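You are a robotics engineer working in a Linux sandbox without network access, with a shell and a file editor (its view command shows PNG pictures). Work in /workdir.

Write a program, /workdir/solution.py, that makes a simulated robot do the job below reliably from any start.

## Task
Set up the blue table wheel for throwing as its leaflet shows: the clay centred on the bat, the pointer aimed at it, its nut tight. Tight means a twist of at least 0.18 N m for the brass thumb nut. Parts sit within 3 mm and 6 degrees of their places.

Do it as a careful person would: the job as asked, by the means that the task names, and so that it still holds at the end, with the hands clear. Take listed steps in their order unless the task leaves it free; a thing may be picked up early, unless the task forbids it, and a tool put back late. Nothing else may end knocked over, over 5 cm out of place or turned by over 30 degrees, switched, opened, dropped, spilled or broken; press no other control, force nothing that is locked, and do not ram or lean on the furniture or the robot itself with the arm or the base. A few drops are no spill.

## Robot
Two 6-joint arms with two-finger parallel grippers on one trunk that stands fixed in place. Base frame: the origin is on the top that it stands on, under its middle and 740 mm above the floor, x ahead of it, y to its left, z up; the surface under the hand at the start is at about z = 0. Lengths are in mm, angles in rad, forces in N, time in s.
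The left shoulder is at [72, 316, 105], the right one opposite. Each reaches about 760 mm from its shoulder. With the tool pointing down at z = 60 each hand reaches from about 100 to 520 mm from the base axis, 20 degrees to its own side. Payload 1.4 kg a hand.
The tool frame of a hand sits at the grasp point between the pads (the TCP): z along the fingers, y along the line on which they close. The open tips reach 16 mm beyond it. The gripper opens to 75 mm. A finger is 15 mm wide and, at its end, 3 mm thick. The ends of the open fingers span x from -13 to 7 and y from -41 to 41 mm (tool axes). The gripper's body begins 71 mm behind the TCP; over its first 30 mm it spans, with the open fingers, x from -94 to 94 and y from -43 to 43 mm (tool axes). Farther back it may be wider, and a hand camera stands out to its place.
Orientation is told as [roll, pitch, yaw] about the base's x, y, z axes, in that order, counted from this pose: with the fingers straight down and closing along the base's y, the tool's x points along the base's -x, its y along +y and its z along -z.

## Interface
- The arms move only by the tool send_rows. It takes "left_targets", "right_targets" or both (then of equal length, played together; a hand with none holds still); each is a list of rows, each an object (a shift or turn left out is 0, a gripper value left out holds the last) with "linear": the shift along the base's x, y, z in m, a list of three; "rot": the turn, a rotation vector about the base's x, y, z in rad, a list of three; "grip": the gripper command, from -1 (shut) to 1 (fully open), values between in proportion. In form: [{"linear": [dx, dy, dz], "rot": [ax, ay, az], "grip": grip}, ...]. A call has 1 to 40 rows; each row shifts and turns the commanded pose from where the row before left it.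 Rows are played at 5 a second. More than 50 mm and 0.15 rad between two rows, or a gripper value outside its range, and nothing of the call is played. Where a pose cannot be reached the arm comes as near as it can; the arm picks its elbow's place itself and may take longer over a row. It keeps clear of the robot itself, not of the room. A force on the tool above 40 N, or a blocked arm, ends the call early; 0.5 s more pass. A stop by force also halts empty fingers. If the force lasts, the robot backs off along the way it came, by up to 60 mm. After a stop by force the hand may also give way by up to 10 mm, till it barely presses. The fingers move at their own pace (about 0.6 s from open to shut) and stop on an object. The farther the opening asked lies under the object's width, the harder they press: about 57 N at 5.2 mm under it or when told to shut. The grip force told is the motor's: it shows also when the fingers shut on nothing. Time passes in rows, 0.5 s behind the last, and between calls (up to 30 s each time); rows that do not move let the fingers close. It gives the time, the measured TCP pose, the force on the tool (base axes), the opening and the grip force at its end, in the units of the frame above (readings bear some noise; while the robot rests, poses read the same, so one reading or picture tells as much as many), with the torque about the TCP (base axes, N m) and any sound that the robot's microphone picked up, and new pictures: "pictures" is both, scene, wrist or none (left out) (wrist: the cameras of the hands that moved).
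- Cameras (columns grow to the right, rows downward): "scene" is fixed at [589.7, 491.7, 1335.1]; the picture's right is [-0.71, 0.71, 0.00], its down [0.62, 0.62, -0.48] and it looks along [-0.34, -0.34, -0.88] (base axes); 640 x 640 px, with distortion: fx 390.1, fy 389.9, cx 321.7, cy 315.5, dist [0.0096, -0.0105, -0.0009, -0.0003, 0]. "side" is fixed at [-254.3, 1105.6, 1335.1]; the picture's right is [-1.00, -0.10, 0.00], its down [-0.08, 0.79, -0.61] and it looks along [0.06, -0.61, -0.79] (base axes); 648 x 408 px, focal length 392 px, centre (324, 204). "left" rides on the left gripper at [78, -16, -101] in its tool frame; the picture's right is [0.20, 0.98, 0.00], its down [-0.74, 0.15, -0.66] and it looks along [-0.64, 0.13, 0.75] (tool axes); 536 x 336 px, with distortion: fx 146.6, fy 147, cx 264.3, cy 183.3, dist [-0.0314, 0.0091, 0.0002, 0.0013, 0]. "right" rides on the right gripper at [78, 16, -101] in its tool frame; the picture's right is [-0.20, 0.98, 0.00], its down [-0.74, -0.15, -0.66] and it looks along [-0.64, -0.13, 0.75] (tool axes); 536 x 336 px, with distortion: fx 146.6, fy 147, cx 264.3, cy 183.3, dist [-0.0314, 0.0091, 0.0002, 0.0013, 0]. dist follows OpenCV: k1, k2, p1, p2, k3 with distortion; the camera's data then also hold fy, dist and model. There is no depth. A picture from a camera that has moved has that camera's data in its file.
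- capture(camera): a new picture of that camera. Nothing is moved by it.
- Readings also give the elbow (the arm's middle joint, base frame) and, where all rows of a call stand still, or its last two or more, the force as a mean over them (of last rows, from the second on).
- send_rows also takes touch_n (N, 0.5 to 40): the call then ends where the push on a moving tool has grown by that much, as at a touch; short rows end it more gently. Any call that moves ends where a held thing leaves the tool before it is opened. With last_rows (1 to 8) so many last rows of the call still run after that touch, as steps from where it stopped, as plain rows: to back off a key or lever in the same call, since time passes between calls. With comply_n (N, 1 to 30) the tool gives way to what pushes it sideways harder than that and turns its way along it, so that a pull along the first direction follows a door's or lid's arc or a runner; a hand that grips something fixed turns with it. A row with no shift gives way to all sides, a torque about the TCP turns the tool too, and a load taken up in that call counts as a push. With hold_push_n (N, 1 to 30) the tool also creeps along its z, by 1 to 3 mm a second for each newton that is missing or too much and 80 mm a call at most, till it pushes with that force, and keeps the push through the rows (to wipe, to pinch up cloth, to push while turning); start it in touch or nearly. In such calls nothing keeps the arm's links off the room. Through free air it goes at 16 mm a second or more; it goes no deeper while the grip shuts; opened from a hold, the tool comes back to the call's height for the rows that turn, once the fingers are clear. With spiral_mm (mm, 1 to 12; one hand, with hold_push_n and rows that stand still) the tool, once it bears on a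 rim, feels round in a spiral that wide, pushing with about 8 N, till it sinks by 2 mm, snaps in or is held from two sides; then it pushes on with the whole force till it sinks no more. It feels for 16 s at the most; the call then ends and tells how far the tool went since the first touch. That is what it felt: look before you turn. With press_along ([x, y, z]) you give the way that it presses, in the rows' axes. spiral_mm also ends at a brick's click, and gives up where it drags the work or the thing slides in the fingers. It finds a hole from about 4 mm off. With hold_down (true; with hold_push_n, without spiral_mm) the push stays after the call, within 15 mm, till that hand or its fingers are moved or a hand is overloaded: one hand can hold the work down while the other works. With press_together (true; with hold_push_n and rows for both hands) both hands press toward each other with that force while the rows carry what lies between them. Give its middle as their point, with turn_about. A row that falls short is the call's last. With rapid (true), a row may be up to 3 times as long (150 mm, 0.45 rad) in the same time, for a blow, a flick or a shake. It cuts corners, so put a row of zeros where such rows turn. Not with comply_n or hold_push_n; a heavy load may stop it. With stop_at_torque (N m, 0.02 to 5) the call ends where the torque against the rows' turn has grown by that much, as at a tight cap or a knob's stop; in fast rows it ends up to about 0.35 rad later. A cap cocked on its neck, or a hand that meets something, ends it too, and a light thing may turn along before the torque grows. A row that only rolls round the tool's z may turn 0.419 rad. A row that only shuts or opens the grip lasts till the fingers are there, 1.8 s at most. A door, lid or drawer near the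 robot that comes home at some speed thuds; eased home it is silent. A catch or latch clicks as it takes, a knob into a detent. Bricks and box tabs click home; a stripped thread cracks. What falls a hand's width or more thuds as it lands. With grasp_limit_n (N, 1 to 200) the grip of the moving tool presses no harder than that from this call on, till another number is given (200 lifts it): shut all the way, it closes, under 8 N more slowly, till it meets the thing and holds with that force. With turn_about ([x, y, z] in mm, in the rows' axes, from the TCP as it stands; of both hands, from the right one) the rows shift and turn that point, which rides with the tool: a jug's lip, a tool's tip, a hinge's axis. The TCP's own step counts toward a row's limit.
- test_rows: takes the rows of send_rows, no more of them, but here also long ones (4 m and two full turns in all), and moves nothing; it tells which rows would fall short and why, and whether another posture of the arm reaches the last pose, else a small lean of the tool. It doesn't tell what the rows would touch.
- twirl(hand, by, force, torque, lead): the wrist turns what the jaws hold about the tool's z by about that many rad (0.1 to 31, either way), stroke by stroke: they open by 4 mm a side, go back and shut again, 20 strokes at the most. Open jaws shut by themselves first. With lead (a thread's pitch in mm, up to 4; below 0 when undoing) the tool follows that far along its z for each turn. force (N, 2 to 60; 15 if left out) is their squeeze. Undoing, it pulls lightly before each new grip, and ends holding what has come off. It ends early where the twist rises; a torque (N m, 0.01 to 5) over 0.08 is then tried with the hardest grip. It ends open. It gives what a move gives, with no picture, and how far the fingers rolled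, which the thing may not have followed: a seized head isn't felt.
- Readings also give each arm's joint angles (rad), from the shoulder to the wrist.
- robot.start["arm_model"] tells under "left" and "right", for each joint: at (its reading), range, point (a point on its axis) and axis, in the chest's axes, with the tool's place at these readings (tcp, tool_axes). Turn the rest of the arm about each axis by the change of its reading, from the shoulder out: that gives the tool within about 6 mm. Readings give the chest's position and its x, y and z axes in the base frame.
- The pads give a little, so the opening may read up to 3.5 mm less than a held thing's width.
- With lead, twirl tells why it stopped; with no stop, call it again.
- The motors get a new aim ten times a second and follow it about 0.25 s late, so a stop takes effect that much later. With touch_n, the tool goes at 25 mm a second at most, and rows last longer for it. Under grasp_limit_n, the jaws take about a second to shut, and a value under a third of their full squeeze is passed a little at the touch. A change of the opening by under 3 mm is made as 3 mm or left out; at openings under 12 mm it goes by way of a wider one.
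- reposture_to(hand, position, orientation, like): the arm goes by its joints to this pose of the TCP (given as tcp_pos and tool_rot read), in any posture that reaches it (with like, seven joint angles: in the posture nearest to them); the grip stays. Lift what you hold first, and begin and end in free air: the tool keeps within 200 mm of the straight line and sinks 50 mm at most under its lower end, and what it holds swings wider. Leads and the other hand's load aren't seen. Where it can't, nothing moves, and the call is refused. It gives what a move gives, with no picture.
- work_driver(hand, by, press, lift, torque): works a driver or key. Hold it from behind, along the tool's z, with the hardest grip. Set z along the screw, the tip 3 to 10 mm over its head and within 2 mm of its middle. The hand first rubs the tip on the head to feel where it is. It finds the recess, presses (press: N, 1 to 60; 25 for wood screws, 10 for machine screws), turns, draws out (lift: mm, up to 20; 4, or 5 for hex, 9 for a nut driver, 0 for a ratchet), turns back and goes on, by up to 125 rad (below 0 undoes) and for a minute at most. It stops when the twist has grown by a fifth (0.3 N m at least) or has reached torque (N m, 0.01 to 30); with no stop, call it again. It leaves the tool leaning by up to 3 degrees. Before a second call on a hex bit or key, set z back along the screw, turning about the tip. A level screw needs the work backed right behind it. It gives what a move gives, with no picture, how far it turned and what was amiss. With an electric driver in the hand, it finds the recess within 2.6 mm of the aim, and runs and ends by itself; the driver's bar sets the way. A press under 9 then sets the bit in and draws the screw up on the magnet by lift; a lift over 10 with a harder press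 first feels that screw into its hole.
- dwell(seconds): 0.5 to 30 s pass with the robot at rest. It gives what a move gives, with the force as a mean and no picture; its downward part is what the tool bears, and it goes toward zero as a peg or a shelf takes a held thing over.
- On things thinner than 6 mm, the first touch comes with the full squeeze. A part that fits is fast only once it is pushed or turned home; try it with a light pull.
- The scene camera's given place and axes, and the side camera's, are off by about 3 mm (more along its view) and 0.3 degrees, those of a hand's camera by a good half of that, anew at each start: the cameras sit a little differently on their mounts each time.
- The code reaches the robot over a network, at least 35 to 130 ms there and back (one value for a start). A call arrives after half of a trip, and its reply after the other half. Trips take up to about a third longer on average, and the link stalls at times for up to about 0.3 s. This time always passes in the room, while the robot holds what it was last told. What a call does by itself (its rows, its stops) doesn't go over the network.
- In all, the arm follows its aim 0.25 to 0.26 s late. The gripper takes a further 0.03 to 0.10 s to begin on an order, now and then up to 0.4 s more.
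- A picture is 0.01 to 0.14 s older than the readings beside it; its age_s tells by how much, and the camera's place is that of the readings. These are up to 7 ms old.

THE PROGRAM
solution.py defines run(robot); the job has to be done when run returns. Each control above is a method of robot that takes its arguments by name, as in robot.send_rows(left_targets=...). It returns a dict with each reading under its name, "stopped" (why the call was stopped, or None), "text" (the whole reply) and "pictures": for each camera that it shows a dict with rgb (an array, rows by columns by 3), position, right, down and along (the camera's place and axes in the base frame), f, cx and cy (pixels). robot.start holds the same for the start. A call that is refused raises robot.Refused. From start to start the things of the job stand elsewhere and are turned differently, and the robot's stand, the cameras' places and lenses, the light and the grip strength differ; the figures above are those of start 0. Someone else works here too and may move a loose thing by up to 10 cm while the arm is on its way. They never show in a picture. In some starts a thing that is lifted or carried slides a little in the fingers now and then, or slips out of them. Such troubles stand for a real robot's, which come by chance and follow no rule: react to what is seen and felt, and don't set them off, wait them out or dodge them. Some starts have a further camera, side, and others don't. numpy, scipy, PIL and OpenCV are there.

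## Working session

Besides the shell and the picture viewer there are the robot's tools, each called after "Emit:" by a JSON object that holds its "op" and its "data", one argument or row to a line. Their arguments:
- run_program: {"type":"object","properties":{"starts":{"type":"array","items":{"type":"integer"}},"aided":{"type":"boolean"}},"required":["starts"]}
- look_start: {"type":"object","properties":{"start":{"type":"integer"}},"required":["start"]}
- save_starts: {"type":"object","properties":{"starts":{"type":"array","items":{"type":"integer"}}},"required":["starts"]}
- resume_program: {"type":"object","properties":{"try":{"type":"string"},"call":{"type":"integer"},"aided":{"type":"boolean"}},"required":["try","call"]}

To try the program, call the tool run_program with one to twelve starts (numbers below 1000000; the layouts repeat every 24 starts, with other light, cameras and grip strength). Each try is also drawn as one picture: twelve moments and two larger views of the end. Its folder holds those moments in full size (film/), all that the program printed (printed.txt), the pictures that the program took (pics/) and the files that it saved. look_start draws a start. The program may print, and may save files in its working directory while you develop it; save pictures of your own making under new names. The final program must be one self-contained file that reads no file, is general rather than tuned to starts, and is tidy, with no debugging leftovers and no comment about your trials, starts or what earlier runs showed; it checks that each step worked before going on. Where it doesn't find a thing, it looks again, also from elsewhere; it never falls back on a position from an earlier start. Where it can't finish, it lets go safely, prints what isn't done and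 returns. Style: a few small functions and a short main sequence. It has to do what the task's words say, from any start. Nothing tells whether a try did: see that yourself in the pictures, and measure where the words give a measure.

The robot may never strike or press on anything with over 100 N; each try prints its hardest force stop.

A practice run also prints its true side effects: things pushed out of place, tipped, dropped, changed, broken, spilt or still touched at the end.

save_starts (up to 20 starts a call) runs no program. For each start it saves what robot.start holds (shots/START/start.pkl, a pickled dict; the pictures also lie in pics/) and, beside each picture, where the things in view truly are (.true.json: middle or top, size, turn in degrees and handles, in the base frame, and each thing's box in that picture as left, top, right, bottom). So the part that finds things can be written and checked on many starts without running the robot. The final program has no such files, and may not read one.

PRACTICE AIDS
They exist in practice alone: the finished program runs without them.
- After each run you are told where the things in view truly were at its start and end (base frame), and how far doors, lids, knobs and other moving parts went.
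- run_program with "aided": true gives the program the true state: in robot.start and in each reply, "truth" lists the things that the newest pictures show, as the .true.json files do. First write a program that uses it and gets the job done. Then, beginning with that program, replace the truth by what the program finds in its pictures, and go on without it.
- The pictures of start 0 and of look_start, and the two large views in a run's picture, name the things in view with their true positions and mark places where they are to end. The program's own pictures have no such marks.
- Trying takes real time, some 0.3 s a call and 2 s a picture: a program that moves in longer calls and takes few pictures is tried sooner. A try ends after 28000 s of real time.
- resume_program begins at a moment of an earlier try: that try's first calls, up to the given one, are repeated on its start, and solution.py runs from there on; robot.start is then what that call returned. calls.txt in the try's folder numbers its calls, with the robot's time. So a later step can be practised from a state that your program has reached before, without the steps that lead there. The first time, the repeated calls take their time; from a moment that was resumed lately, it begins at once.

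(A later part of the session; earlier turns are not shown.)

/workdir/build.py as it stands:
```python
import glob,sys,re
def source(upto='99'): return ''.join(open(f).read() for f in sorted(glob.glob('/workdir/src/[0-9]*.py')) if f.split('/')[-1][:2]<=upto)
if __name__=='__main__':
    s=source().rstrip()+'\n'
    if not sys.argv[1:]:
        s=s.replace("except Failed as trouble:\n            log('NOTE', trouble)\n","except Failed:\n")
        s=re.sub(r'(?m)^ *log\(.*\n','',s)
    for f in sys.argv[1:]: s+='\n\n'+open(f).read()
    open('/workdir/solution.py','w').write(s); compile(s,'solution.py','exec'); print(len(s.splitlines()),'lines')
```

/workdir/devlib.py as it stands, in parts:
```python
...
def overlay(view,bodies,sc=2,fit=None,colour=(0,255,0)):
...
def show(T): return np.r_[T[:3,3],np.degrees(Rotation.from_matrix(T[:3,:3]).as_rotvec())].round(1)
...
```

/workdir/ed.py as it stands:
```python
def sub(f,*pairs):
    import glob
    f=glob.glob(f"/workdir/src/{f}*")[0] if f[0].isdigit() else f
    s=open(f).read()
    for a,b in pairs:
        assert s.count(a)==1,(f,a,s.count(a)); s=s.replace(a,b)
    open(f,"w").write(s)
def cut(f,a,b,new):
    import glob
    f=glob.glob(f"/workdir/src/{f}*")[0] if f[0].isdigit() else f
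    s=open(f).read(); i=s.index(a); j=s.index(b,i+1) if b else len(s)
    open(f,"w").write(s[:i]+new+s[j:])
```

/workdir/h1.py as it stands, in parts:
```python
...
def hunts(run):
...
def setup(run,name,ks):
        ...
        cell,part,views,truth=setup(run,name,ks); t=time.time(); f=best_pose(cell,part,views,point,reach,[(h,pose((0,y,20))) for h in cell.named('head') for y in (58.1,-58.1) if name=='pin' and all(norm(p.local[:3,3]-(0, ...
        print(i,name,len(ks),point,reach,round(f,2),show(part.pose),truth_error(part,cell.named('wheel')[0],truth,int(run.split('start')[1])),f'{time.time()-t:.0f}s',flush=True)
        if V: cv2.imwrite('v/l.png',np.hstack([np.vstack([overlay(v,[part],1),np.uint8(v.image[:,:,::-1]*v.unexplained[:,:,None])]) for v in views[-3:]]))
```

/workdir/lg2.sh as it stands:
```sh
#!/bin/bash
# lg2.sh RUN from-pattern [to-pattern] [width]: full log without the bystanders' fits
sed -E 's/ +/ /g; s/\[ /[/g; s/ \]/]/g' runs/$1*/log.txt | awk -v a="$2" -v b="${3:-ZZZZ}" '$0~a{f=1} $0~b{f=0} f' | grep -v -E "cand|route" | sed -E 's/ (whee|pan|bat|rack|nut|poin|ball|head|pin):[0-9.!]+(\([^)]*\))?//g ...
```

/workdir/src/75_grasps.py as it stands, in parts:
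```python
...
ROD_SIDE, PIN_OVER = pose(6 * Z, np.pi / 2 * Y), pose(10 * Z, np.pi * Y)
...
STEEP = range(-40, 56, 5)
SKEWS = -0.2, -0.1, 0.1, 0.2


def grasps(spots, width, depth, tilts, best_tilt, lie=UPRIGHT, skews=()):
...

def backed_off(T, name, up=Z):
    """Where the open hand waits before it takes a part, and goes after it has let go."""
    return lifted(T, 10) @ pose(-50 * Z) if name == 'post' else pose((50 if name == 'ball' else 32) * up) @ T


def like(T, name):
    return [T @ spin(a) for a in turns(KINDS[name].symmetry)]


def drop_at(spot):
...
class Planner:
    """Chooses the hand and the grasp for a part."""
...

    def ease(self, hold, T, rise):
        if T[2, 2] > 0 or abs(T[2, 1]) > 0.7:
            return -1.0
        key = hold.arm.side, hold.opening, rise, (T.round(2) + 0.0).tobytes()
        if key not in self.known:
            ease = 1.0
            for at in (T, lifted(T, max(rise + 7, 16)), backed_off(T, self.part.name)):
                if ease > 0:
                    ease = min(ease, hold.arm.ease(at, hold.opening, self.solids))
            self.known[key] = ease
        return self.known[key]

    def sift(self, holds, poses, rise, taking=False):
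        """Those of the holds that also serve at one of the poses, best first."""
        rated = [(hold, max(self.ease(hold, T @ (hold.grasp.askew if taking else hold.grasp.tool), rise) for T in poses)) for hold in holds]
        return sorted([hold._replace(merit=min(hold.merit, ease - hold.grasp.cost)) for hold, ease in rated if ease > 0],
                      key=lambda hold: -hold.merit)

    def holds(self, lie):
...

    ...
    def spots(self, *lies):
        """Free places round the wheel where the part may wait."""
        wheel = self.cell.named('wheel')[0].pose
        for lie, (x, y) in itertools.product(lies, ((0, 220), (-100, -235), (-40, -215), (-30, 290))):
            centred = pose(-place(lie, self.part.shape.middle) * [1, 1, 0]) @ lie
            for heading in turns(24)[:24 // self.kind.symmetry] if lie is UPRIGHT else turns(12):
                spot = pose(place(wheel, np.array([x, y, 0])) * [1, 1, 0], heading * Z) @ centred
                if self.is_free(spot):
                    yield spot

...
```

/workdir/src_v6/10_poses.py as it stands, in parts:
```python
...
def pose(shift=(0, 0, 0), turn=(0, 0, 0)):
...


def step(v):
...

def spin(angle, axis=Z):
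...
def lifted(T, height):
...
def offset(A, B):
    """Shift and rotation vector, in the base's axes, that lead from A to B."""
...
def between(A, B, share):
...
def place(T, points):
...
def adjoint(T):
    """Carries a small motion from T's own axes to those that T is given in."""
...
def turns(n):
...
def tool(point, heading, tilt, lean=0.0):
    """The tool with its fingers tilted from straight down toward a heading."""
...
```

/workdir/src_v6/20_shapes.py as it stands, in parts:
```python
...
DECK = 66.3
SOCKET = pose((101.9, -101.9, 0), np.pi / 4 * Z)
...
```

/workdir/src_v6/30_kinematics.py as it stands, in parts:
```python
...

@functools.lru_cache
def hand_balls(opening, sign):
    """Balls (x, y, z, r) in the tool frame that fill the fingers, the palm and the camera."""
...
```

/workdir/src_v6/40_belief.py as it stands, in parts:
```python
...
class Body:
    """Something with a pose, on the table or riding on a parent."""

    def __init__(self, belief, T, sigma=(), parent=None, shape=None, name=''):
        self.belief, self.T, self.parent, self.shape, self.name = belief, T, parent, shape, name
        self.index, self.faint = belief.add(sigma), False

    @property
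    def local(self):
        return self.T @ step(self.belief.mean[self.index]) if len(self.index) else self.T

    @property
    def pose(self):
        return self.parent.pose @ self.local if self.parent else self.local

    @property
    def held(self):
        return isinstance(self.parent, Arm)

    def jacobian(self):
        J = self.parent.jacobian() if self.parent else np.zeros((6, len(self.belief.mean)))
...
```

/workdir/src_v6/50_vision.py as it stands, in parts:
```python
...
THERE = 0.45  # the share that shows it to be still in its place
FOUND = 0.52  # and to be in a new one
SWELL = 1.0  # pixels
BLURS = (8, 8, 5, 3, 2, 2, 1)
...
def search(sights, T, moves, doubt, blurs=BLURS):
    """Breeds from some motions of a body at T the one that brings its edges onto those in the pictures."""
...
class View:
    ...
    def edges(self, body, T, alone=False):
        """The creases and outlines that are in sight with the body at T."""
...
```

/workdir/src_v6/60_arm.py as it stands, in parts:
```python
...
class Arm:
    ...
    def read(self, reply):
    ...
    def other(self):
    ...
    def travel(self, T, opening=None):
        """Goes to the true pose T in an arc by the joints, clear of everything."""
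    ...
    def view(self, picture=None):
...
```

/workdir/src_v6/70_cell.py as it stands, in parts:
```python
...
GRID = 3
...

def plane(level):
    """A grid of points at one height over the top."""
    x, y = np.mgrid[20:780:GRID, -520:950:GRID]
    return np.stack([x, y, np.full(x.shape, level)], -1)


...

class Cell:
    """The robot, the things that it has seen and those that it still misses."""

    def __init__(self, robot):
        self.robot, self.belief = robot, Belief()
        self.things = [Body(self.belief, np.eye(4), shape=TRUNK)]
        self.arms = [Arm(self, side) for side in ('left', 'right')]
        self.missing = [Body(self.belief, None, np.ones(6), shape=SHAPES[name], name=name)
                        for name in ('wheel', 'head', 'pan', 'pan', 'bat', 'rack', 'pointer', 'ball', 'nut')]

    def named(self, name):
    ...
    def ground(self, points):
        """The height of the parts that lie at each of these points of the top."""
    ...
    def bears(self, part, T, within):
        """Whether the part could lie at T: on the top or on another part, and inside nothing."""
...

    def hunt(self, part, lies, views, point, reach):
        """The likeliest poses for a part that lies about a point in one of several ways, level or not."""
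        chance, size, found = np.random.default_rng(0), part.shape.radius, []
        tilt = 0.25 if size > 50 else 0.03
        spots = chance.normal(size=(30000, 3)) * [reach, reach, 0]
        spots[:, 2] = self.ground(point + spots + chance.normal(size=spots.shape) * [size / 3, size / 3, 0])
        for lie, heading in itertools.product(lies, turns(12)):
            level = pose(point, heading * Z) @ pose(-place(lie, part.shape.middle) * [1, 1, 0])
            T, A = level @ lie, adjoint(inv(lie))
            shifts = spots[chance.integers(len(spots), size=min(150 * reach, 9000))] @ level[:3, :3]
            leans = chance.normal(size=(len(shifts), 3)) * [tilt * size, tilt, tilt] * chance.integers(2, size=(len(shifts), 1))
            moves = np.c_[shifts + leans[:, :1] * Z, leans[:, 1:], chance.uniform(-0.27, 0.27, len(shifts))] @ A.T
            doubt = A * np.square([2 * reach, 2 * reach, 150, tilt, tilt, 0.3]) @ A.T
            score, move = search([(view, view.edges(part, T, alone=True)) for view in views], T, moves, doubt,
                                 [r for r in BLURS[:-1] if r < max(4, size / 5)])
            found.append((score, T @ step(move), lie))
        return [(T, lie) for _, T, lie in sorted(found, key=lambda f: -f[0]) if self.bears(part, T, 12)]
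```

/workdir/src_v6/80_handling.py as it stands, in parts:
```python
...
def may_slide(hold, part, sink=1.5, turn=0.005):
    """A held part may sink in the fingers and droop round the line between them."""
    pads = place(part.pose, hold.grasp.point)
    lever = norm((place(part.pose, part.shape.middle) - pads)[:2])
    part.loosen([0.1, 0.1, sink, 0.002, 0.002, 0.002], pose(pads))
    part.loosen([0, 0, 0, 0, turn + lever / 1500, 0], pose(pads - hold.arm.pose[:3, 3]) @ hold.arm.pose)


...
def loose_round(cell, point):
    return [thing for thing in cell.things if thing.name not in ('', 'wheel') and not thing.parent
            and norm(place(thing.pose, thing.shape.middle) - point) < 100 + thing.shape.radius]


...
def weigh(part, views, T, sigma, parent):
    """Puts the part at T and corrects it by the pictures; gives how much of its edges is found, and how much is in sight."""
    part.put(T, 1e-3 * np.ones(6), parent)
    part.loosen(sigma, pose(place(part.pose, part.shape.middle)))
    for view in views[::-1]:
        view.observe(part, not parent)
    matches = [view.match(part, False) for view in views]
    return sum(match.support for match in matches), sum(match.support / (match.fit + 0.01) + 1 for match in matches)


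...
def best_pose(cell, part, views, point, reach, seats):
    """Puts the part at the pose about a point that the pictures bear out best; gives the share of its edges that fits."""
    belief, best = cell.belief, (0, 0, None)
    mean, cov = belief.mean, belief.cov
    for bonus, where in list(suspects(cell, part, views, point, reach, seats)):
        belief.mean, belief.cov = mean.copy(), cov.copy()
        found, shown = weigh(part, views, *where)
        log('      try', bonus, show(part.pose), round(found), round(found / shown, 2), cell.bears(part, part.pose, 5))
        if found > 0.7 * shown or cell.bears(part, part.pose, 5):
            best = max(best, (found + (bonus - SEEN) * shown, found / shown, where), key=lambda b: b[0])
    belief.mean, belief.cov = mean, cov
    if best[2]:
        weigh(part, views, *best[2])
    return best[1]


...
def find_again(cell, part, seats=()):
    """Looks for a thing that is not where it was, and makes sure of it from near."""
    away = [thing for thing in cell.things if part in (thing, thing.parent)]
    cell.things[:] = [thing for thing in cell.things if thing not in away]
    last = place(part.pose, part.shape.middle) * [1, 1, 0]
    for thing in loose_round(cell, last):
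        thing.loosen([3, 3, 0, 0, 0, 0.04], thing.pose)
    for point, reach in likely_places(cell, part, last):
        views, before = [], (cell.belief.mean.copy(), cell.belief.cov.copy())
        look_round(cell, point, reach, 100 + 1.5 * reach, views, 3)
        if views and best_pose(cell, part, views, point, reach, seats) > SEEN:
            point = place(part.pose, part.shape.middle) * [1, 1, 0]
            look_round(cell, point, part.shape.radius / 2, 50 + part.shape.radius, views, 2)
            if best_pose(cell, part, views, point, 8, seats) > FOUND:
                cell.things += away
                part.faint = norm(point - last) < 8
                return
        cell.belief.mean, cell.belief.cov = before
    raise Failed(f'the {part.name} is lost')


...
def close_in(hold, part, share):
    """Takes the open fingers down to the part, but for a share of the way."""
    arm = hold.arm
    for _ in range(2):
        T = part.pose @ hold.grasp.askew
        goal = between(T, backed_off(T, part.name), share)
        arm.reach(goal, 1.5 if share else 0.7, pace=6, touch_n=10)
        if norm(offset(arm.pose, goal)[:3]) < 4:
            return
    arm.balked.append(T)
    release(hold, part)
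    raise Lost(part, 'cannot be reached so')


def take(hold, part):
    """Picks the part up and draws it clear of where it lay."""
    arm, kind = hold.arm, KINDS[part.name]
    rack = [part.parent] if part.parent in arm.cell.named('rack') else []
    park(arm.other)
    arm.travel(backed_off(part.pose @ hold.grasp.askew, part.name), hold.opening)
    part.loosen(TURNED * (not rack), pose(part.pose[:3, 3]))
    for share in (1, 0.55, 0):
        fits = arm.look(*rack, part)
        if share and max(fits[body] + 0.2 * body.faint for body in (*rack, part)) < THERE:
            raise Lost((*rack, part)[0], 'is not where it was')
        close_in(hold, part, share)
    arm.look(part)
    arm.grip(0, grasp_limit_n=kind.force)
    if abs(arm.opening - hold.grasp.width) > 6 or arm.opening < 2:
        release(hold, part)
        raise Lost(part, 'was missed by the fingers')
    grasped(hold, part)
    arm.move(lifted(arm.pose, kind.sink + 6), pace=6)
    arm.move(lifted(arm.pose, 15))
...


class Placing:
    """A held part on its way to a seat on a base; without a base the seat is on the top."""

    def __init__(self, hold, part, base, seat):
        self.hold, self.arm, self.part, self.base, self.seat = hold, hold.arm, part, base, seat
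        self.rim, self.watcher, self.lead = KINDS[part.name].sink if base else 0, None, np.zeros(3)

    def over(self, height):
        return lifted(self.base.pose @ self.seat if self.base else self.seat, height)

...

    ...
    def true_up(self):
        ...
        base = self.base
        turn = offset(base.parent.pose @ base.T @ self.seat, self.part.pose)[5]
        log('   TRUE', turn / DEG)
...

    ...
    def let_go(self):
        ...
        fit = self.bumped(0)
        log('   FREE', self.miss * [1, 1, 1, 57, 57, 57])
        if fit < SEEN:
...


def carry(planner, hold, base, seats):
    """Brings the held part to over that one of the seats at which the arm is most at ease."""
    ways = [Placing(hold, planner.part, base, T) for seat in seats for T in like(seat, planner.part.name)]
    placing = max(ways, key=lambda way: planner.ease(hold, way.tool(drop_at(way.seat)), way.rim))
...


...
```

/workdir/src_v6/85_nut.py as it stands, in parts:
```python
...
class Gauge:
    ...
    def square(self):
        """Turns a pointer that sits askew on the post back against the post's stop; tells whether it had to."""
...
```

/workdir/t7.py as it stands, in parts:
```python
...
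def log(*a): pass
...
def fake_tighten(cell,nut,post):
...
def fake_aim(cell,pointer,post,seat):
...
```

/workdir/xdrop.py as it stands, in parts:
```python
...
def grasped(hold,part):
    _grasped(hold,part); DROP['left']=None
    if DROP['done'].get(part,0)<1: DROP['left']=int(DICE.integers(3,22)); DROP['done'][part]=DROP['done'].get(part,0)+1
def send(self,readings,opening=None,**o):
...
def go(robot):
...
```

```bash
cd /workdir && python - <<'E'
from ed import *
cut('70',"    def hunt(self",None,'''    def hunt(self, part, lies, views, point, reach):
        """The likeliest poses for a part that lies about a point in one of several ways, level or not."""
        chance, size, found = np.random.default_rng(0), part.shape.radius, []
        tilt, relief = 0.3 if size > 50 else 0.03, self.ground(plane(0).reshape(-1, 3)).reshape(plane(0).shape[:2])
        for lie, heading in itertools.product(lies, turns(12)):
            middle = pose(place(lie, part.shape.middle))
            T, A = pose(point, heading * Z) @ inv(middle) @ lie, adjoint(inv(lie) @ middle @ spin(-heading))
            moves = chance.normal(size=(min(150 * reach, 9000), 6)) * [reach, reach, 0, 0, 0, 0.2]
            moves = dropped(place(T, part.shape.points) - point, point, moves, tilt, relief) @ A.T
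            doubt = A * np.square([2 * reach, 2 * reach, 150, tilt, tilt, 0.3]) @ A.T
            score, move = search([(view, view.edges(part, T, alone=True)) for view in views], T, moves, doubt,
                                 [r for r in BLURS[:-1] if r < max(4, size / 5)])
            found.append((score, T @ step(move), lie))
        return [(T, lie) for _, T, lie in sorted(found, key=lambda f: -f[0]) if self.bears(part, T, 12)]


''')
sub('70',('''class Cell:
''','''def dropped(points, middle, moves, tilt, relief):
    """Gives each motion of a part about its middle the height and lean at which the part rests on the relief."""
    chance, points = np.random.default_rng(0), np.float32(points[::len(points) // 120 + 1])
    moves[:, 2] = np.inf
    for lean in tilt * np.array([0, 1, 1, 1, 0.7, 0.7, 0.5, 0.5, 0.3, 0.3, 0.2]):
        trial = moves + chance.normal(size=moves.shape) * [0, 0, 0, lean, lean, 0]
        turned = points @ np.float32(Rotation.from_rotvec(-trial[:, 3:]).as_matrix())
        i, j = [np.int32((turned[..., k] + trial[:, k:k + 1] + middle[k] - plane(0)[0, 0, k]) / GRID + 0.5)
                .clip(0, relief.shape[k] - 1) for k in (0, 1)]
        trial[:, 2] = (relief[i, j] - turned[..., 2]).max(1)
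        moves = np.where(trial[:, 2:3] < moves[:, 2:3], trial, moves)
    return moves


class Cell:
'''),('''def plane(level):''','''@functools.lru_cache
def plane(level):'''))
sub('80',('''        if found > 0.7 * shown or cell.bears(part, part.pose, 5):
''','''        twin = any(norm(other.middle - part.middle) < 9 for other in cell.named(part.name))
        if not twin and (found > 0.7 * shown or cell.bears(part, part.pose, 5)):
'''),("norm(place(thing.pose, thing.shape.middle) - point)","norm(thing.middle - point)"),
("pose(place(part.pose, part.shape.middle))","pose(part.middle)"),
("last = place(part.pose, part.shape.middle) *","last = part.middle *"),
("point = place(part.pose, part.shape.middle) *","point = part.middle *"),
("norm((place(part.pose, part.shape.middle) - pads)[:2])","norm((part.middle - pads)[:2])"))
sub('40',('''    @property
    def held(self):''','''    @property
    def middle(self):
        return place(self.pose, self.shape.middle)

    @property
    def held(self):'''))
sub('h1.py',("print(i,name,len(ks),point,reach,round(f,2),show(part.pose),","print(i,name,reach,round(f,2),"))
E
(python h1.py 043_start107 0 1 2 4 7 11 13 15 17 19 > ha_a.out 2>&1 &) ; (python h1.py 031_start62 4; python h1.py 031_start63 8 10; python h1.py 037_start90 0 4;  python h1.py 043_start109 4 6 7) > ha_b.out 2>&1; sleep 30; cut -c1-150 ha_a.out ha_b.out | sed -E 's/ +/ /g'
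```

```text
0 pan 50 0.82 [ 0.1 1.5 0.7 41.6 42. ] 19s
1 pan 110 0.57 [63.8 -2. 54.8 11.8 0. ] 22s
2 pan 25 0.6 [28.5 -9.6 7.4 41.8 42. ] 15s
4 pan 25 0.64 [16.6 -3.8 1.1 42.2 42. ] 17s
7 pan 50 0.85 [-2. 0. 0.2 41.7 42. ] 19s
11 pan 25 0.6 [ 44.4 -19.4 16.6 38.5 38. ] 16s
13 pan 50 0.84 [-0.4 2. 0.3 37.6 38. ] 21s
15 pan 110 0 [-321.1 -173.1 -65.8 0.1 0. ] 10s
17 pan 50 0.89 [0.4 0.5 0.1 0.1 0. ] 9s
19 pan 50 0.87 [-0.2 0.9 -0.1 0.2 0. ] 11s
4 pan 50 0.68 [-2.3 6.3 -4.8 2.1 5. ] 20s
8 head 50 0.92 [-1.2 -1.2 2. 64.7 65. ] 15s
10 head 50 0.44 [ 22. 167.1 56.3 7. 65. ] 16s
0 head 50 0.9 [-0.9 0.2 1.9 20.9 21. ] 16s
4 ball 50 0.77 [ 1.6 -3.5 0.2 0. 0. ] 15s
4 head 50 0.92 [ 0.3 -1. -0.6 2.9 3. ] 15s
6 pin 50 0.63 [ 1.6 -0.2 0.4 90.3 91. ] 17s
7 pin 8 0.64 [ 0. -0.3 0.5 89.7 91. ] 14s
```

```bash
cd /workdir && python - <<'E'
from ed import *
sub('80',("if best_pose(cell, part, views, point, 8, seats) > FOUND:","if best_pose(cell, part, views, point, round(6 + part.shape.radius / 7), seats) > FOUND + part.shape.radius / 1000:"),
("""        T = part.pose @ hold.grasp.askew
        goal = between(T, backed_off(T, part.name), share)
""","""        T = part.pose @ hold.grasp.askew
        goal = between(T, approach(T, hold.grasp, part.name), share)
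"""),
("arm.travel(backed_off(part.pose @ hold.grasp.askew, part.name), hold.opening)","arm.travel(approach(part.pose @ hold.grasp.askew, hold.grasp, part.name), hold.opening)"))
sub('50',("FOUND = 0.52  # and to be in a new one","FOUND = 0.51  # and to be in a new one; a large thing needs more"))
sub('75',('''def backed_off(T, name, up=Z):
    """Where the open hand waits before it takes a part, and goes after it has let go."""
    return lifted(T, 10) @ pose(-50 * Z) if name == 'post' else pose((50 if name == 'ball' else 32) * up) @ T
''','''def backed_off(T, name, up=Z):
    """Where the open hand goes after it has let go of a part."""
    return lifted(T, 10) @ pose(-50 * Z) if name == 'post' else pose((50 if name == 'ball' else 32) * up) @ T


def approach(T, grasp, name):
    """Where the open hand waits before it takes a part, which may lean."""
    return backed_off(T, name, (T @ inv(grasp.lie @ grasp.tool))[:3, 2])
'''),
('''    def ease(self, hold, T, rise):
        if T[2, 2] > 0 or abs(T[2, 1]) > 0.7:
            return -1.0
        key = hold.arm.side, hold.opening, rise, (T.round(2) + 0.0).tobytes()
        if key not in self.known:
            ease = 1.0
            for at in (T, lifted(T, max(rise + 7, 16)), backed_off(T, self.part.name)):
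''','''    def ease(self, hold, T, rise, taking=False):
        if T[2, 2] > 0 or abs(T[2, 1]) > 0.7:
            return -1.0
        key, name = (hold.arm.side, hold.opening, rise, taking, (T.round(2) + 0.0).tobytes()), self.part.name
        if key not in self.known:
            ease = 1.0
            for at in (T, lifted(T, max(rise + 7, 16)), approach(T, hold.grasp, name) if taking else backed_off(T, name)):
'''),
('''        rated = [(hold, max(self.ease(hold, T @ (hold.grasp.askew if taking else hold.grasp.tool), rise) for T in poses)) for hold in holds]
''','''        rated = [(hold, max(self.ease(hold, T @ (hold.grasp.askew if taking else hold.grasp.tool), rise, taking) for T in poses))
                 for hold in holds]
'''),
('''        for lie, (x, y) in itertools.product(lies, ((0, 220), (-100, -235), (-40, -215), (-30, 290))):
''','''        for lie, (x, y) in itertools.product(lies, SPOTS):
'''),
('''SKEWS = -0.2, -0.1, 0.1, 0.2
''','''SKEWS = -0.2, -0.1, 0.1, 0.2
SPOTS = (0, 220), (-100, -235), (-40, -215), (-30, 290), (-80, 215), (-50, 380)  # from the wheel's middle
'''))
sub('xdrop.py',("DICE.integers(3,22)","DICE.integers(3,17)"))
E
sed -n '/^def grasps/,/^def around/p' src/75*; cat t7.py
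```

```text
def grasps(spots, width, depth, tilts, best_tilt, lie=UPRIGHT, skews=()):
    """All pinches at the spots (point, heading, lean, cost) of a part that rests so."""
    found = []
    for (point, heading, lean, cost), tilt, skew in itertools.product(spots, tilts, (0, *skews)):
        point = np.array(point, float)
        T = inv(lie) @ pinch(place(lie, point), heading, tilt * DEG, depth, lean)
        askew = pose(point + abs(skew) * width / 2 * lie[2, 2] * Z, skew * X) @ pose(-point) @ T
        found.append(Grasp(T, askew, point, width, cost + abs(tilt - best_tilt) / 120 + 0.8 * abs(skew) ** 0.5, lie))
    return found


def around(point, n, first=0.0, cost=0.0):
import build,sys; exec(build.source('90')); exec(open('devlib.py').read())
def log(*a): pass
def desc(T):
    z=T[:3,2]; y=T[:3,1]; h=np.degrees(np.arctan2(-y[0],y[1])); return f'h{h:.0f}t{np.degrees(np.arctan2(z@[np.cos(h*DEG),np.sin(h*DEG),0],-z[2])):.0f}'
def world(n):
    class R: start=pickle.load(open(f'shots/{n}/start.pkl','rb'))
    cell=Cell(R)
    for k,T in layout_truth(n):
        for b in [b for b in cell.missing if b.name==k][:1]: b.put(T,[1]*6); cell.enter(b)
    return cell
def fake_install(cell,part,base,seat):
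    global out
    out+=f' |{part.name[:4]}'
    for leg in range(3):
        m,hold,spot=Planner(cell,part).plan(part.pose,like(base.pose@seat,part.name))
        if not hold: out+=' NONE'; break
        out+=f' {hold.arm.side[0]}{m:.2f}'
        if spot is None: break
        out+=f' via{spot[:2,3].round()}'.replace('. ',',').replace('.]',']'); part.put(spot,[1]*6)
    part.put(seat,[1]*6,base)
def fake_tighten(cell,nut,post):
    global out
    a,t,H=stroke_room(cell,nut); out+=f' |{a.side[0]} t{t/DEG:.0f} {(H[0]-H[-1])/DEG:.0f}'
def fake_aim(cell,pointer,post,seat):
    global out
    P=Planner(cell,pointer); h=P.sift([h._replace(opening=42) for h in P.holds(UPRIGHT) if h.grasp.point[0]>50],[post.parent.pose@seat],0); out+=f' |aim {h[0].arm.side[0]}{h[0].merit:.2f}' if h else ' NONE'
if __name__=='__main__':
    install,tighten,aim_pointer=fake_install,fake_tighten,fake_aim
    for n in map(int,sys.argv[1:]) if sys.argv[1:] else range(24):
        cell=world(n); out=f'{n} wy{cell.named("wheel")[0].pose[1,3]:.0f}'
        if cell.missing: print(n,'no truth for',[b.name for b in cell.missing]); continue
        for f in leaflet(cell).values(): f()
        print(out,flush=True)
```

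```bash
cd /workdir && python - <<'E'
from ed import *
sub('80',('''    """A held part on its way to a seat on a base; without a base the seat is on the top."""

    def __init__(self, hold, part, base, seat):
        self.hold, self.arm, self.part, self.base, self.seat = hold, hold.arm, part, base, seat
''','''    """A held part on its way to a seat on a base or on the top, with one of the turns that look the same."""

    def __init__(self, hold, part, base, seat, turn):
        self.hold, self.arm, self.part, self.base = hold, hold.arm, part, base
        self.seat, self.turned = seat, seat @ spin(turn)
'''),
("return lifted(self.base.pose @ self.seat if self.base else self.seat, height)","return lifted(self.base.pose @ self.turned if self.base else self.turned, height)"),
("base.parent.pose @ base.T @ self.seat,","base.parent.pose @ base.T @ self.turned,"),
("ways = [Placing(hold, planner.part, base, T) for seat in seats for T in like(seat, planner.part.name)]","ways = [Placing(hold, planner.part, base, seat, turn) for seat in seats for turn in turns(planner.kind.symmetry)]"),
("        log('   FREE', self.miss * [1, 1, 1, 57, 57, 57])","        log('   FREE', offset(self.over(0) @ inv(self.turned) @ self.seat, part.pose) * [1, 1, 1, 57, 57, 57])"))
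s=open('t7.py').read()
s=s.replace("def fake_tighten(cell,nut,post):","def fake_tighten(cell,nut,pointer,seat):").replace("""def fake_aim(cell,pointer,post,seat):
    global out""","""def fake_aim(cell,pointer,seat):
    global out; post=pointer.parent""").replace("if h else ' NONE'\n","if h else ' NONE'\n    return type('G',(),dict(aim=lambda:0))\n").replace("install,tighten,aim_pointer=","install,fasten,Gauge=")
open('t7.py','w').write(s)
E
(python t7.py 0 1 2 3 4 5 6 7 8 9 10 11 > t7a.out 2>&1 &) ; time python t7.py 12 13 14 15 16 17 18 19 20 21 22 23 > t7b.out 2>&1; sleep 20; cat t7a.out t7b.out | sed -E 's/ \|/|/g; s/0\.([0-9])[0-9]/.\1/g; s/1\.00/1/g'
```

```text
0 wy230|pan l.9|pan l.6|head l.6|pin l.8|pin l.7|bat l.5|ball l.9|post r.8|poin l.5 via[358,489] l.8|nut l.8|l t40 95|aim l.5
1 no truth for ['rack']
2 wy130|pan l.8|pan l.7|head l1|pin r.6|pin r.8|bat r.8|ball r.7|post r.8|poin l.5|nut r.7|l t50 95|aim l.5
3 wy130|pan l.8|pan l.7|head l1|pin r.6|pin r.8|bat r.8|ball r.7|post r.8|poin l.5|nut r.7|l t50 95|aim l.5
4 no truth for ['rack']
5 wy130|pan l.8|pan l.7|head l.8|pin l.7|pin r.8|bat r.6 via[ 280,-105] l1|ball l.7|post r.8|poin l.2 via[419,328] l.8|nut r.7|l t50 95|aim l.5
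6 wy130|pan l.8|pan l.7|head l1|pin r.6|pin r.8|bat r.8|ball l.7|post r.8|poin l.4 via[362,377] l.8|nut r.7|l t50 95|aim l.5
7 wy130|pan l.8|pan l.7|head l1|pin r.6|pin r.8|bat r.8|ball r.7|post r.8|poin l.4 via[352,471] l.8|nut r.7|l t50 95|aim l.5
8 wy130|pan l.8|pan l.7|head l1|pin r.6|pin r.8|bat r.8|ball r.7|post r.8|poin l.4 via[328,459] l.8|nut r.7|l t50 95|aim l.5
9 wy230|pan l.9|pan l.6|head l.6|pin l.8|pin l.7|bat l.5|ball l.9|post r.8|poin l.4 via[358,489] l.8|nut r.5 via[280, -5] l.9|l t40 95|aim l.5
10 wy230|pan l.9|pan l.6|head l.6|pin l.8|pin l.7|bat l.5|ball l.9|post r.8|poin l.8|nut l.5|l t40 95|aim l.5
11 wy230|pan l.9|pan l.6|head l.6|pin l.8|pin l.7|bat l.5|ball l.9|post r.8|poin l.3 via[392,407] l.8|nut r.5 via[280, -5] l.9|l t40 95|aim l.5
12 no truth for ['rack']
13 wy130|pan l.8|pan l.7|head l1|pin r.6|pin r.8|bat r.6 via[ 280,-105] l1|ball l.7|post r.8|poin l.1 via[380,306] l.6|nut r.7|l t50 95|aim l.5
14 wy230|pan l.9|pan l.6|head l.6|pin l.8|pin l.7|bat l.5|ball l.9|post r.8|poin l.4 via[358,489] l.8|nut r.5 via[280, -5] l.9|l t40 95|aim l.5
15 no truth for ['rack']
16 wy130|pan l.8|pan l.7|head l.4|pin r.6|pin r.8|bat r.8|ball l.8|post r.8|poin l.4|nut r.7|l t50 95|aim l.5
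17 wy130|pan l.8|pan l.7|head r.6 via[ 280,-105] l1|pin r.6|pin r.8|bat r.8|ball r.7|post r.8|poin l.4 via[328,459] l.8|nut r.7|l t50 95|aim l.5
18 wy130|pan l.8|pan l.7|head r.6 via[ 280,-105] l1|pin r.6|pin r.8|bat r.8|ball l.7|post r.8|poin l.1 via[362,377] l.8|nut r.7|l t50 95|aim l.5
19 wy130|pan l.8|pan l.7|head l1|pin r.6|pin r.8|bat r.8|ball r.5 via[ 280,-105] l.9|post r.8|poin l.4|nut r.7|l t50 95|aim l.5
20 wy130|pan l.8|pan l.7|head l1|pin r.6|pin r.8|bat r.8|ball l.7|post r.8|poin l.1 via[362,377] l.8|nut r.4 via[ 280,-105] l.8|l t50 95|aim l.5
21 wy130|pan l.8|pan l.7|head l1|pin r.6|pin r.8|bat r.8|ball r.7|post r.8|poin l.8|nut r.7|l t50 95|aim l.5
22 wy130|pan l.8|pan l.7|head l1|pin r.6|pin r.8|bat r.8|ball r.7|post r.8|poin l.4 via[362,377] l.8|nut r.7|l t50 95|aim l.5
23 wy130|pan l.8|pan l.7|head l.6|pin r.6|pin r.8|bat r.8|ball l.7|post r.8|poin l.4 via[328,459] l.8|nut r.7|l t50 95|aim l.5
real	1m19.809s
user	1m15.644s
sys	0m0.088s
```

```bash
cd /workdir && python build.py devhook.py xdrop.py
```

```text
2015 lines
```

Emit:
{"op": "run_program", "data": {
  "starts": [107,109,114],
  "aided": true
}}

```text
start 107: the program ran to its end; ended at 2084 s after 742 calls; force stops 0; side effects: none; picture: runs/045_start107/film.png
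truly, at the start (base frame, mm): splash pan half middle [332.0, 439.0, 20.0], turned 2.0 degrees; splash pan half middle [370.0, 592.0, 20.0], turned -5.0 degrees; aluminium head middle [317.0, -14.0, 10.0], turned -89.0 degrees; small red bat middle [494.0, 3.0, 33.0], turned -90.0 degrees; stiff clay ball middle [274.0, -164.0, 22.0], turned -65.0 degrees; bat pin middle [353.0, -145.0, 29.0], turned -99.0 degrees; bat pin middle [398.0, -152.0, 29.0], turned -99.0 degrees; gauge post middle [447.0, -160.0, 72.0], turned -99.0 degrees; gauge pointer middle [509.0, 434.0, 8.0], turned -113.0 degrees; brass thumb nut middle [575.0, -156.0, 7.0], turned -67.0 degrees; banded barrel middle [360.0, -360.0, 37.0], turned -90.0 degrees; blue bar die middle [416.0, -270.0, 5.0], turned -90.0 degrees; red strap die middle [338.0, -270.0, 5.0], turned -90.0 degrees; clay slug middle [475.0, -355.0, 24.0], turned -90.0 degrees; white piston middle [495.0, -270.0, 19.0], turned -90.0 degrees; pin rack middle [403.0, -153.0, 15.0], turned -99.0 degrees
truly, at the end (base frame, mm): splash pan half middle [319.0, 229.0, 86.0], turned 90.0 degrees; splash pan half middle [441.0, 230.0, 86.0], turned -90.0 degrees; aluminium head middle [380.0, 230.0, 104.0], turned -90.0 degrees; small red bat middle [380.0, 231.0, 119.0], turned -90.0 degrees; stiff clay ball middle [379.0, 230.0, 145.0], turned 7.0 degrees; gauge post middle [480.0, 129.0, 134.0], turned -45.0 degrees; gauge pointer middle [448.0, 162.0, 179.0], turned -45.0 degrees; brass thumb nut middle [479.0, 131.0, 204.0], turned -113.0 degrees; banded barrel middle [360.0, -360.0, 37.0], turned -90.0 degrees; die ring middle [265.0, -360.0, 7.0], turned -90.0 degrees; clay slug middle [475.0, -355.0, 24.0], turned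 -90.0 degrees; table wheel middle [380.0, 230.0, 56.0], turned -90.0 degrees; red strap die middle [338.0, -270.0, 5.0], turned -90.0 degrees; yellow coil die middle [260.0, -270.0, 5.0], turned -90.0 degrees; blue bar die middle [416.0, -270.0, 5.0], turned -90.0 degrees; white piston middle [495.0, -270.0, 19.0], turned -90.0 degrees

start 109: the program ran to its end; ended at 2507 s after 713 calls; force stops 0; side effects: none; picture: runs/045_start109/film.png
truly, at the start (base frame, mm): splash pan half middle [384.0, 354.0, 20.0], turned 4.0 degrees; splash pan half middle [380.0, 499.0, 20.0], turned 0.0 degrees; aluminium head middle [263.0, -112.0, 10.0], turned -90.0 degrees; small red bat middle [498.0, -102.0, 33.0], turned -90.0 degrees; stiff clay ball middle [250.0, -258.0, 22.0], turned -80.0 degrees; bat pin middle [347.0, -280.0, 29.0], turned -66.0 degrees; bat pin middle [388.0, -262.0, 29.0], turned -66.0 degrees; gauge post middle [433.0, -241.0, 72.0], turned -66.0 degrees; gauge pointer middle [556.0, 266.0, 8.0], turned -99.0 degrees; brass thumb nut middle [636.0, -198.0, 7.0], turned -65.0 degrees; pin rack middle [392.0, -260.0, 15.0], turned -66.0 degrees; blue bar die middle [416.0, -370.0, 5.0], turned -90.0 degrees; red strap die middle [338.0, -370.0, 5.0], turned -90.0 degrees; white piston middle [495.0, -370.0, 19.0], turned -90.0 degrees; banded barrel middle [360.0, -460.0, 37.0], turned -90.0 degrees; table wheel middle [380.0, 130.0, 56.0], turned -90.0 degrees
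truly, at the end (base frame, mm): splash pan half middle [318.0, 130.0, 86.0], turned 90.0 degrees; splash pan half middle [441.0, 130.0, 86.0], turned -90.0 degrees; aluminium head middle [380.0, 130.0, 104.0], turned -90.0 degrees; small red bat middle [381.0, 129.0, 119.0], turned -90.0 degrees; stiff clay ball middle [380.0, 130.0, 145.0], turned -85.0 degrees; gauge post middle [355.0, -177.0, 6.0], turned 116.0 degrees; gauge pointer middle [556.0, 266.0, 8.0], turned -99.0 degrees; brass thumb nut middle [636.0, -198.0, 7.0], turned -65.0 degrees; banded barrel middle [360.0, -460.0, 37.0], turned -90.0 degrees; red strap die middle [338.0, -370.0, 5.0], turned -90.0 degrees; die ring middle [265.0, -460.0, 7.0], turned -90.0 degrees; yellow coil die middle [260.0, -370.0, 5.0], turned -90.0 degrees; blue bar die middle [416.0, -370.0, 5.0], turned -90.0 degrees; clay slug middle [475.0, -455.0, 24.0], turned -90.0 degrees; pin rack middle [393.0, -260.0, 15.0], turned -66.0 degrees; white piston middle [495.0, -370.0, 19.0], turned -90.0 degrees
FAILED post the post does not stay in its place

start 114: the program ran to its end; ended at 2611 s after 977 calls; force stops 0; side effects: none; picture: runs/045_start114/film.png
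truly, at the start (base frame, mm): splash pan half middle [321.0, 343.0, 20.0], turned -2.0 degrees; splash pan half middle [357.0, 495.0, 20.0], turned -3.0 degrees; aluminium head middle [313.0, -101.0, 10.0], turned -98.0 degrees; small red bat middle [498.0, -102.0, 33.0], turned -90.0 degrees; stiff clay ball middle [152.0, -203.0, 22.0], turned -108.0 degrees; bat pin middle [363.0, -268.0, 29.0], turned -96.0 degrees; bat pin middle [407.0, -272.0, 29.0], turned -96.0 degrees; gauge post middle [457.0, -277.0, 72.0], turned -96.0 degrees; gauge pointer middle [552.0, 283.0, 8.0], turned -103.0 degrees; brass thumb nut middle [650.0, -221.0, 7.0], turned -111.0 degrees; pin rack middle [412.0, -273.0, 15.0], turned -96.0 degrees; blue bar die middle [416.0, -370.0, 5.0], turned -90.0 degrees; red strap die middle [338.0, -370.0, 5.0], turned -90.0 degrees; white piston middle [495.0, -370.0, 19.0], turned -90.0 degrees; table wheel middle [380.0, 130.0, 56.0], turned -90.0 degrees; banded barrel middle [360.0, -460.0, 37.0], turned -90.0 degrees
truly, at the end (base frame, mm): splash pan half middle [319.0, 129.0, 86.0], turned 90.0 degrees; splash pan half middle [442.0, 131.0, 86.0], turned -90.0 degrees; aluminium head middle [380.0, 130.0, 104.0], turned -90.0 degrees; small red bat middle [379.0, 131.0, 119.0], turned -90.0 degrees; stiff clay ball middle [379.0, 131.0, 145.0], turned -46.0 degrees; gauge post middle [481.0, 30.0, 134.0], turned 45.0 degrees; gauge pointer middle [448.0, 62.0, 179.0], turned -45.0 degrees; brass thumb nut middle [479.0, 31.0, 204.0], turned -143.0 degrees; banded barrel middle [360.0, -460.0, 37.0], turned -90.0 degrees; red strap die middle [338.0, -370.0, 5.0], turned -90.0 degrees; die ring middle [265.0, -460.0, 7.0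], turned -90.0 degrees; yellow coil die middle [260.0, -370.0, 5.0], turned -90.0 degrees; blue bar die middle [416.0, -370.0, 5.0], turned -90.0 degrees; clay slug middle [475.0, -455.0, 24.0], turned -90.0 degrees; pin rack middle [412.0, -273.0, 15.0], turned -96.0 degrees; white piston middle [495.0, -370.0, 19.0], turned -90.0 degrees
```

```bash
cd /workdir; cat > lg6.sh <<'E'
#!/bin/bash
# one line per step
for d in runs/$1*; do echo "== $d"; grep -E "^(STEP|PLAN|NOTE|FAILED)|HUNT" $d/log.txt | sed -E 's/ +/ /g; s/\[ /[/g; s/^PLAN [a-z]+ ([a-z])[a-z]+ ([-0-9.]+) ([A-Z]).*/\1\2\3/; s/NOTE the [a-z]+ slipped out of the fingers/SLIP/; s/NOTE DROP [a-z]+/DROP/; s/ HUNT [a-z]+ ([0-9]) .*-> ([0-9.]+) .*ERR [a-z]+ (.*)/H\1:\2\3/; s/ HUNT [a-z]+ ([0-9]) .*-> ([0-9.]+) .*/H\1:\2/; s/^NOTE (the )?/!/; s/^STEP /\n/' | sed -E '/^H/s/([[ ]-?[0-9]+)\.[0-9]?/\1/g' | tr '\n' '~' | sed -E 's/~~/\n/g; s/~/ /g; s/\] SLIP/]/g'; echo; done
E
chmod +x lg6.sh; cat lg4.sh; ./lg6.sh 045 | cut -c1-900
```

```text
#!/bin/bash
sed -E 's/ +/ /g; s/\[ /[/g; s/ \]/]/g' runs/$1*/log.txt | awk -v a="${2:-STEP}" -v b="${3:-ZZZZ}" '$0~a{f=1} $0~b{f=0} f' | awk '/HUNT|FOUND/{p=1; printf "\n%s",$0; next} /ERR/{if(p)printf " |%s",$0; p=0; next} {p=0} /STEP|NOTE|FAIL|PLAN|passed its limit/{printf "\n%s",substr($0,1,100)}' ; echo
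== runs/045_start107
 first pan half l0.9F DROP [351. 455. 147.] H3:0.88 H5:0.89 l0.9F
second pan half l0.64F DROP [356. 594. 135.] H3:0.83 H5:0.84 l0.64F
head l0.8F DROP [336. 8. 109.] H3:0.87 H5:0.9 l0.72F !head is not where it was H3:0.9 H5:0.92 l0.8F
first pin l0.83F DROP [372. -110. 94.] H3:0.64 H5:0.61 r0.48T !pin is not where it was put H3:0.52 H5:0.61 l0.86F
second pin l0.75F DROP [404. -119. 98.] H3:0.66 H5:0.43 H3:0.66 H5:0.65 r0.68F
bat l0.57F DROP [430. 13. 108.] H3:0.77 H5:0.78 l0.55F
clay l0.96F DROP [277. -154. 58.] H3:0.71 H5:0.68 l0.96F
post r0.8F DROP [456. -127. 136.] H3:0.89 H5:0.86 l0.43F
pointer l0.31T DROP [439. 412. 50.] H3:0.84 H5:0.84 l0.3T l0.88F
nut r0.57T DROP [328. 1. 58.] H3:0.79 H5:0.75 l0.92F 
== runs/045_start109
 first pan half l0.84F DROP [416. 374. 132.] H3:0.88 H5:0.87 l0.84F !pan is not where it was H3:0.85 H5:0.85 l0.84F
second pan half l0.72F DROP [309. 530. 97.] H3:0.83 H5:0.84 l0.72F
head l1.0F DROP [372. 30. 190.] H3:0.27 H3:0.95 H5:0.96 l1.0F
first pin r0.67F DROP [343. -284. 91.] H3:0.63 H5:0.73 r0.86F
second pin r0.83F DROP [318. -122. 324.] H3:0.69 H5:0.66 r0.78F
bat r0.65T DROP [427. -106. 75.] H3:0.77 H5:0.77 r0.65T l1.0F
clay r0.79F DROP [297. -247. 89.] H3:0.73 H5:0.76 l0.79F
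post r0.84F DROP [467. -172. 155.] H3:0.74 H5:0.72 !neither hand can take the post to its place H3:0 H3:0.74 H5:0 H3:0.29 H3:0.59 H5:0.66 !neither hand can take the post to its place H3:0.72 H5:0.78 !neither hand can take the post to its place H3:0.75 H5:0.71 !neither hand can take the post to its place H3:0.65 H5:0.32 H3:0.71 H5:0.82 !neither hand can take the post to its place H3:0 H3:0.73 H5:0.72 !neither hand can take the post to its place H3:0 H3:0.71 H5:0 H3:0.26 H3:0.61 H5:0.6 !neither hand can take the post to its place H3:0.75 H5:0.71 FAILED the post does not stay in its place 
== runs/045_start114
 first pan half l0.84F DROP [367. 398. 82.] H3:0.87 H5:0.86 l0.84F
second pan half l0.7F DROP [300. 547. 80.] H3:0.86 H5:0.84 l0.7F
head l0.51F DROP [437. -14. 219.] H3:0.52 H5:0.49 H3:0.3 H3:0.96 H5:0.95 r0.65T l1.0F
first pin r0.67F DROP [409. -191. 124.] H3:0.68 H5:0.66 r0.48T !pin is not where it was H3:0.64 H5:0.68 r0.48T r0.86F
second pin r0.83F DROP [438. -67. 152.] H3:0.68 H5:0.64 r0.36T r0.73F
bat r0.83F DROP [403. 22. 189.] H3:0.54 H5:0.34 H3:0.85 H5:0.84 r0.83F
clay l0.71F !ball cannot be reached so H3:0.83 H5:0.81 l0.4F !ball cannot be reached so H3:0.84 H5:0.81 r0.61T !ball cannot be reached so H3:0.82 H5:0.81 r0.61T DROP [278. -103. 45.] H3:0.75 H5:0.75 l0.96F
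post r0.84F DROP [483. -218. 148.] H3:0.93 H5:0.93 r0.12T r0.38F
pointer l0.15T DROP [551. 279. 51.] H3:0.82 H5:0.84 l0.35T l0.83F
nut r0.79F DROP [549. -31. 190.] H3:0.73 H5:0.74 r0.13F 
```

```bash
cd /workdir && ./lg2.sh 045_start114 "STEP clay" "STEP post" 230 | grep -v -E "try|ERR|watch" | grep -B7 "cannot be reached" | cut -c1-330; cat > p1.py <<'E'
import sys; args=sys.argv[1:]; sys.argv=sys.argv[:1]
exec(open('h1.py').read().split("if __name__")[0])
run=args[0]; H=list(hunts(run)); name,ks,point,reach=H[int(args[1])]
cell,part,views,truth=setup(run,name,ks); print(best_pose(cell,part,views,point,reach,[]),show(part.pose)); cell.things.append(part)
cv2.imwrite('v/l.png',np.hstack([overlay(v,[part],1) for v in views[-2:]]))
wheel=cell.named('wheel')[0]; P=Planner(cell,part); seats=like(wheel.pose@lifted(SOCKET,DECK),'post')
first=P.sift(P.holds(ROD_SIDE),[part.pose],0,True)
d=lambda h:(h.arm.side[0],round(h.merit,2),h.grasp.point,(h.grasp.tool[:3,2]).round(1))
print(len(first))
for h in first[:10]: print('first',*d(h))
E
python p1.py 045_start109 18
```

```text
537 t1468.7 l n2 {'touch_n': 10} at [157.4 -199.3 35.2] want [-0.8 -0.1 -8.4] lag [0.8 0.1 8.4] F [-0.2 1.2 1.] M [-0.01, -0.01, 0.01] w 75.1 0.0 ["left hand out of reach, approached as far as the arm can: row 1 (row 1: the arm wo
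538 t1469.5 l n1 {'touch_n': 10} at [157.4 -199.3 35.2] want [-0.6 -0.1 -5.9] lag [0.6 0.1 5.9] F [-0.3 0.7 -0.4] M [-0.01, -0.03, -0.01] w 75.1 0.2 ["left hand out of reach, approached as far as the arm can: row 1 (row 1: the arm
539 t1470.4 l n1 {'touch_n': 10} at [157.4 -199.3 35.2] want [-0.5 -0.1 -5.] lag [0.5 0.1 5.] F [-0.4 1.6 1.] M [0.05, 0.0, 0.0] w 75.1 0.0 ["left hand out of reach, approached as far as the arm can: row 1 (row 1: the arm would me
540 t1471.2 l n1 {'touch_n': 10} at [157.4 -199.3 35.2] want [-0.5 -0.1 -5.] lag [0.5 0.1 5.] F [-0.2 0.4 0.2] M [0.05, 0.0, 0.0] w 75.1 0.1 ["left hand out of reach, approached as far as the arm can: row 1 (row 1: the arm would m
541 t1472.1 l n1 {'touch_n': 10} at [157.4 -199.3 35.2] want [-0.4 -0.1 -4.2] lag [0.4 0.1 4.2] F [-0.6 0.4 0.2] M [0.03, 0.0, 0.03] w 75.1 0.0 ["left hand out of reach, approached as far as the arm can: row 1 (row 1: the arm woul
542 t1473.0 l n1 at [157.4 -199.3 35.2] want [0. 0. 0.] lag [0. 0. 0.] F [-0.5 1.2 1.1] M [0.0, -0.02, 0.02] w 75.1 0.1 
543 t1474.6 l n5 at [157.9 -199.8 82.4] want [0.7 0.8 49.9] lag [0.4 -0.5 -2.8] F [-0.2 0.6 -1.] M [0.0, -0.02, 0.01] w 75.1 0.1 
NOTE the ball cannot be reached so
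--
572 t1571.6 l n3 {'touch_n': 10} at [154.9 -197.5 39.4] want [-1.4 0.2 -12.8] lag [1.4 -0.2 12.8] F [-0.4 1.1 -0.2] M [0.0, -0.05, -0.01] w 75.1 0.1 ["left hand out of reach, approached as far as the arm can: row 1 (row 1: the arm
573 t1572.5 l n2 {'touch_n': 10} at [154.9 -197.5 39.4] want [-1. 0.1 -8.9] lag [1. -0.1 8.9] F [-0.2 2.3 0.5] M [0.0, -0.01, 0.01] w 75.1 0.0 ["left hand out of reach, approached as far as the arm can: row 1 (row 1: the arm would
574 t1573.4 l n2 {'touch_n': 10} at [154.9 -197.5 39.4] want [-0.9 0.1 -7.6] lag [0.9 -0.1 7.6] F [0.3 2.2 0.2] M [0.0, -0.01, 0.0] w 75.1 0.1 ["left hand out of reach, approached as far as the arm can: row 1 (row 1: the arm would
575 t1574.2 l n2 {'touch_n': 10} at [154.9 -197.5 39.4] want [-0.9 0.1 -7.6] lag [0.9 -0.1 7.6] F [-0.4 1.4 0.3] M [-0.05, -0.02, 0.0] w 75.1 0.1 ["left hand out of reach, approached as far as the arm can: row 1 (row 1: the arm wo
576 t1575.1 l n2 {'touch_n': 10} at [154.9 -197.5 39.4] want [-0.7 0.1 -6.4] lag [0.7 -0.1 6.4] F [-1.1 2.2 0.] M [-0.02, -0.03, 0.01] w 75.1 0.0 ["left hand out of reach, approached as far as the arm can: row 1 (row 1: the arm wo
577 t1576.0 l n1 at [154.9 -197.5 39.4] want [0. 0. 0.] lag [0. 0. 0.] F [-1.2 1.1 -0.3] M [0.05, 0.02, 0.03] w 75.1 0.0 
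578 t1577.6 l n5 at [155.4 -198.1 86.8] want [0.7 0.7 49.9] lag [0.5 -0.5 -2.8] F [-0.1 0. -1.3] M [-0.01, -0.03, 0.02] w 75.1 0.1 
NOTE the ball cannot be reached so
--
606 t1671.8 r n4 {'touch_n': 10} at [153.2 -205.7 51.] want [0.4 0.5 -23.2] lag [-0.4 -0.5 23.2] F [0.1 0.8 0.6] M [-0.01, 0.02, -0.01] w 75.1 0.0 ["right hand out of reach, approached as far as the arm can: row 1 (row 1: the arm 
607 t1672.6 r n3 {'touch_n': 10} at [153.2 -205.7 51.] want [0.3 0.4 -16.3] lag [-0.3 -0.4 16.3] F [-0.1 0.1 0.2] M [0.01, 0.03, -0.02] w 75.1 0.1 ["right hand out of reach, approached as far as the arm can: row 1 (row 1: the arm 
608 t1673.4 r n3 {'touch_n': 10} at [153.2 -205.7 51.] want [0.2 0.3 -13.9] lag [-0.2 -0.3 13.9] F [0. -0.2 0.8] M [0.0, 0.02, 0.0] w 75.1 0.1 ["right hand out of reach, approached as far as the arm can: row 1 (row 1: the arm woul
609 t1674.3 r n3 {'touch_n': 10} at [153.2 -205.7 51.] want [0.2 0.3 -13.9] lag [-0.2 -0.3 13.9] F [0.7 1.6 1.1] M [0.01, 0.0, 0.0] w 75.1 0.1 ["right hand out of reach, approached as far as the arm can: row 1 (row 1: the arm woul
610 t1675.2 r n2 {'touch_n': 10} at [153.2 -205.7 51.] want [0.2 0.3 -11.6] lag [-0.2 -0.3 11.6] F [0.9 0.7 -0.3] M [0.0, 0.01, -0.02] w 75.1 0.1 ["right hand out of reach, approached as far as the arm can: row 1 (row 1: the arm w
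611 t1676.0 r n1 at [153.2 -205.7 51.] want [0. 0. 0.] lag [0. 0. 0.] F [0.8 1.1 0.6] M [0.02, 0.03, 0.0] w 75.1 0.1 
612 t1677.9 r n6 at [153.7 -206.3 98.7] want [0.5 -0.1 50.] lag [0.4 -0.6 -2.4] F [-0.8 0.4 -1.8] M [0.01, 0.02, -0.03] w 75.1 0.2 
NOTE the ball cannot be reached so
0.47859357539035824 [449.7 -52.   33.   -0.6  90.    0.6]
79
first r 0.47 [ 0.  0. 60.] [0.9 0.  0.4]
first r 0.43 [ 0.  0. 60.] [0.9 0.  0.5]
first r 0.43 [ 0.  0. 80.] [0.9 0.  0.4]
first r 0.39 [ 0.  0. 60.] [0.8 0.  0.6]
first r 0.38 [ 0.  0. 80.] [0.9 0.  0.5]
first l 0.35 [ 0.  0. 60.] [0.8 0.  0.6]
first r 0.35 [ 0.  0. 60.] [0.8 0.  0.6]
first r 0.34 [ 0.  0. 80.] [0.8 0.  0.6]
first r 0.33 [  0.   0. 100.] [0.9 0.  0.5]
first l 0.31 [ 0.  0. 60.] [0.7 0.  0.7]
```

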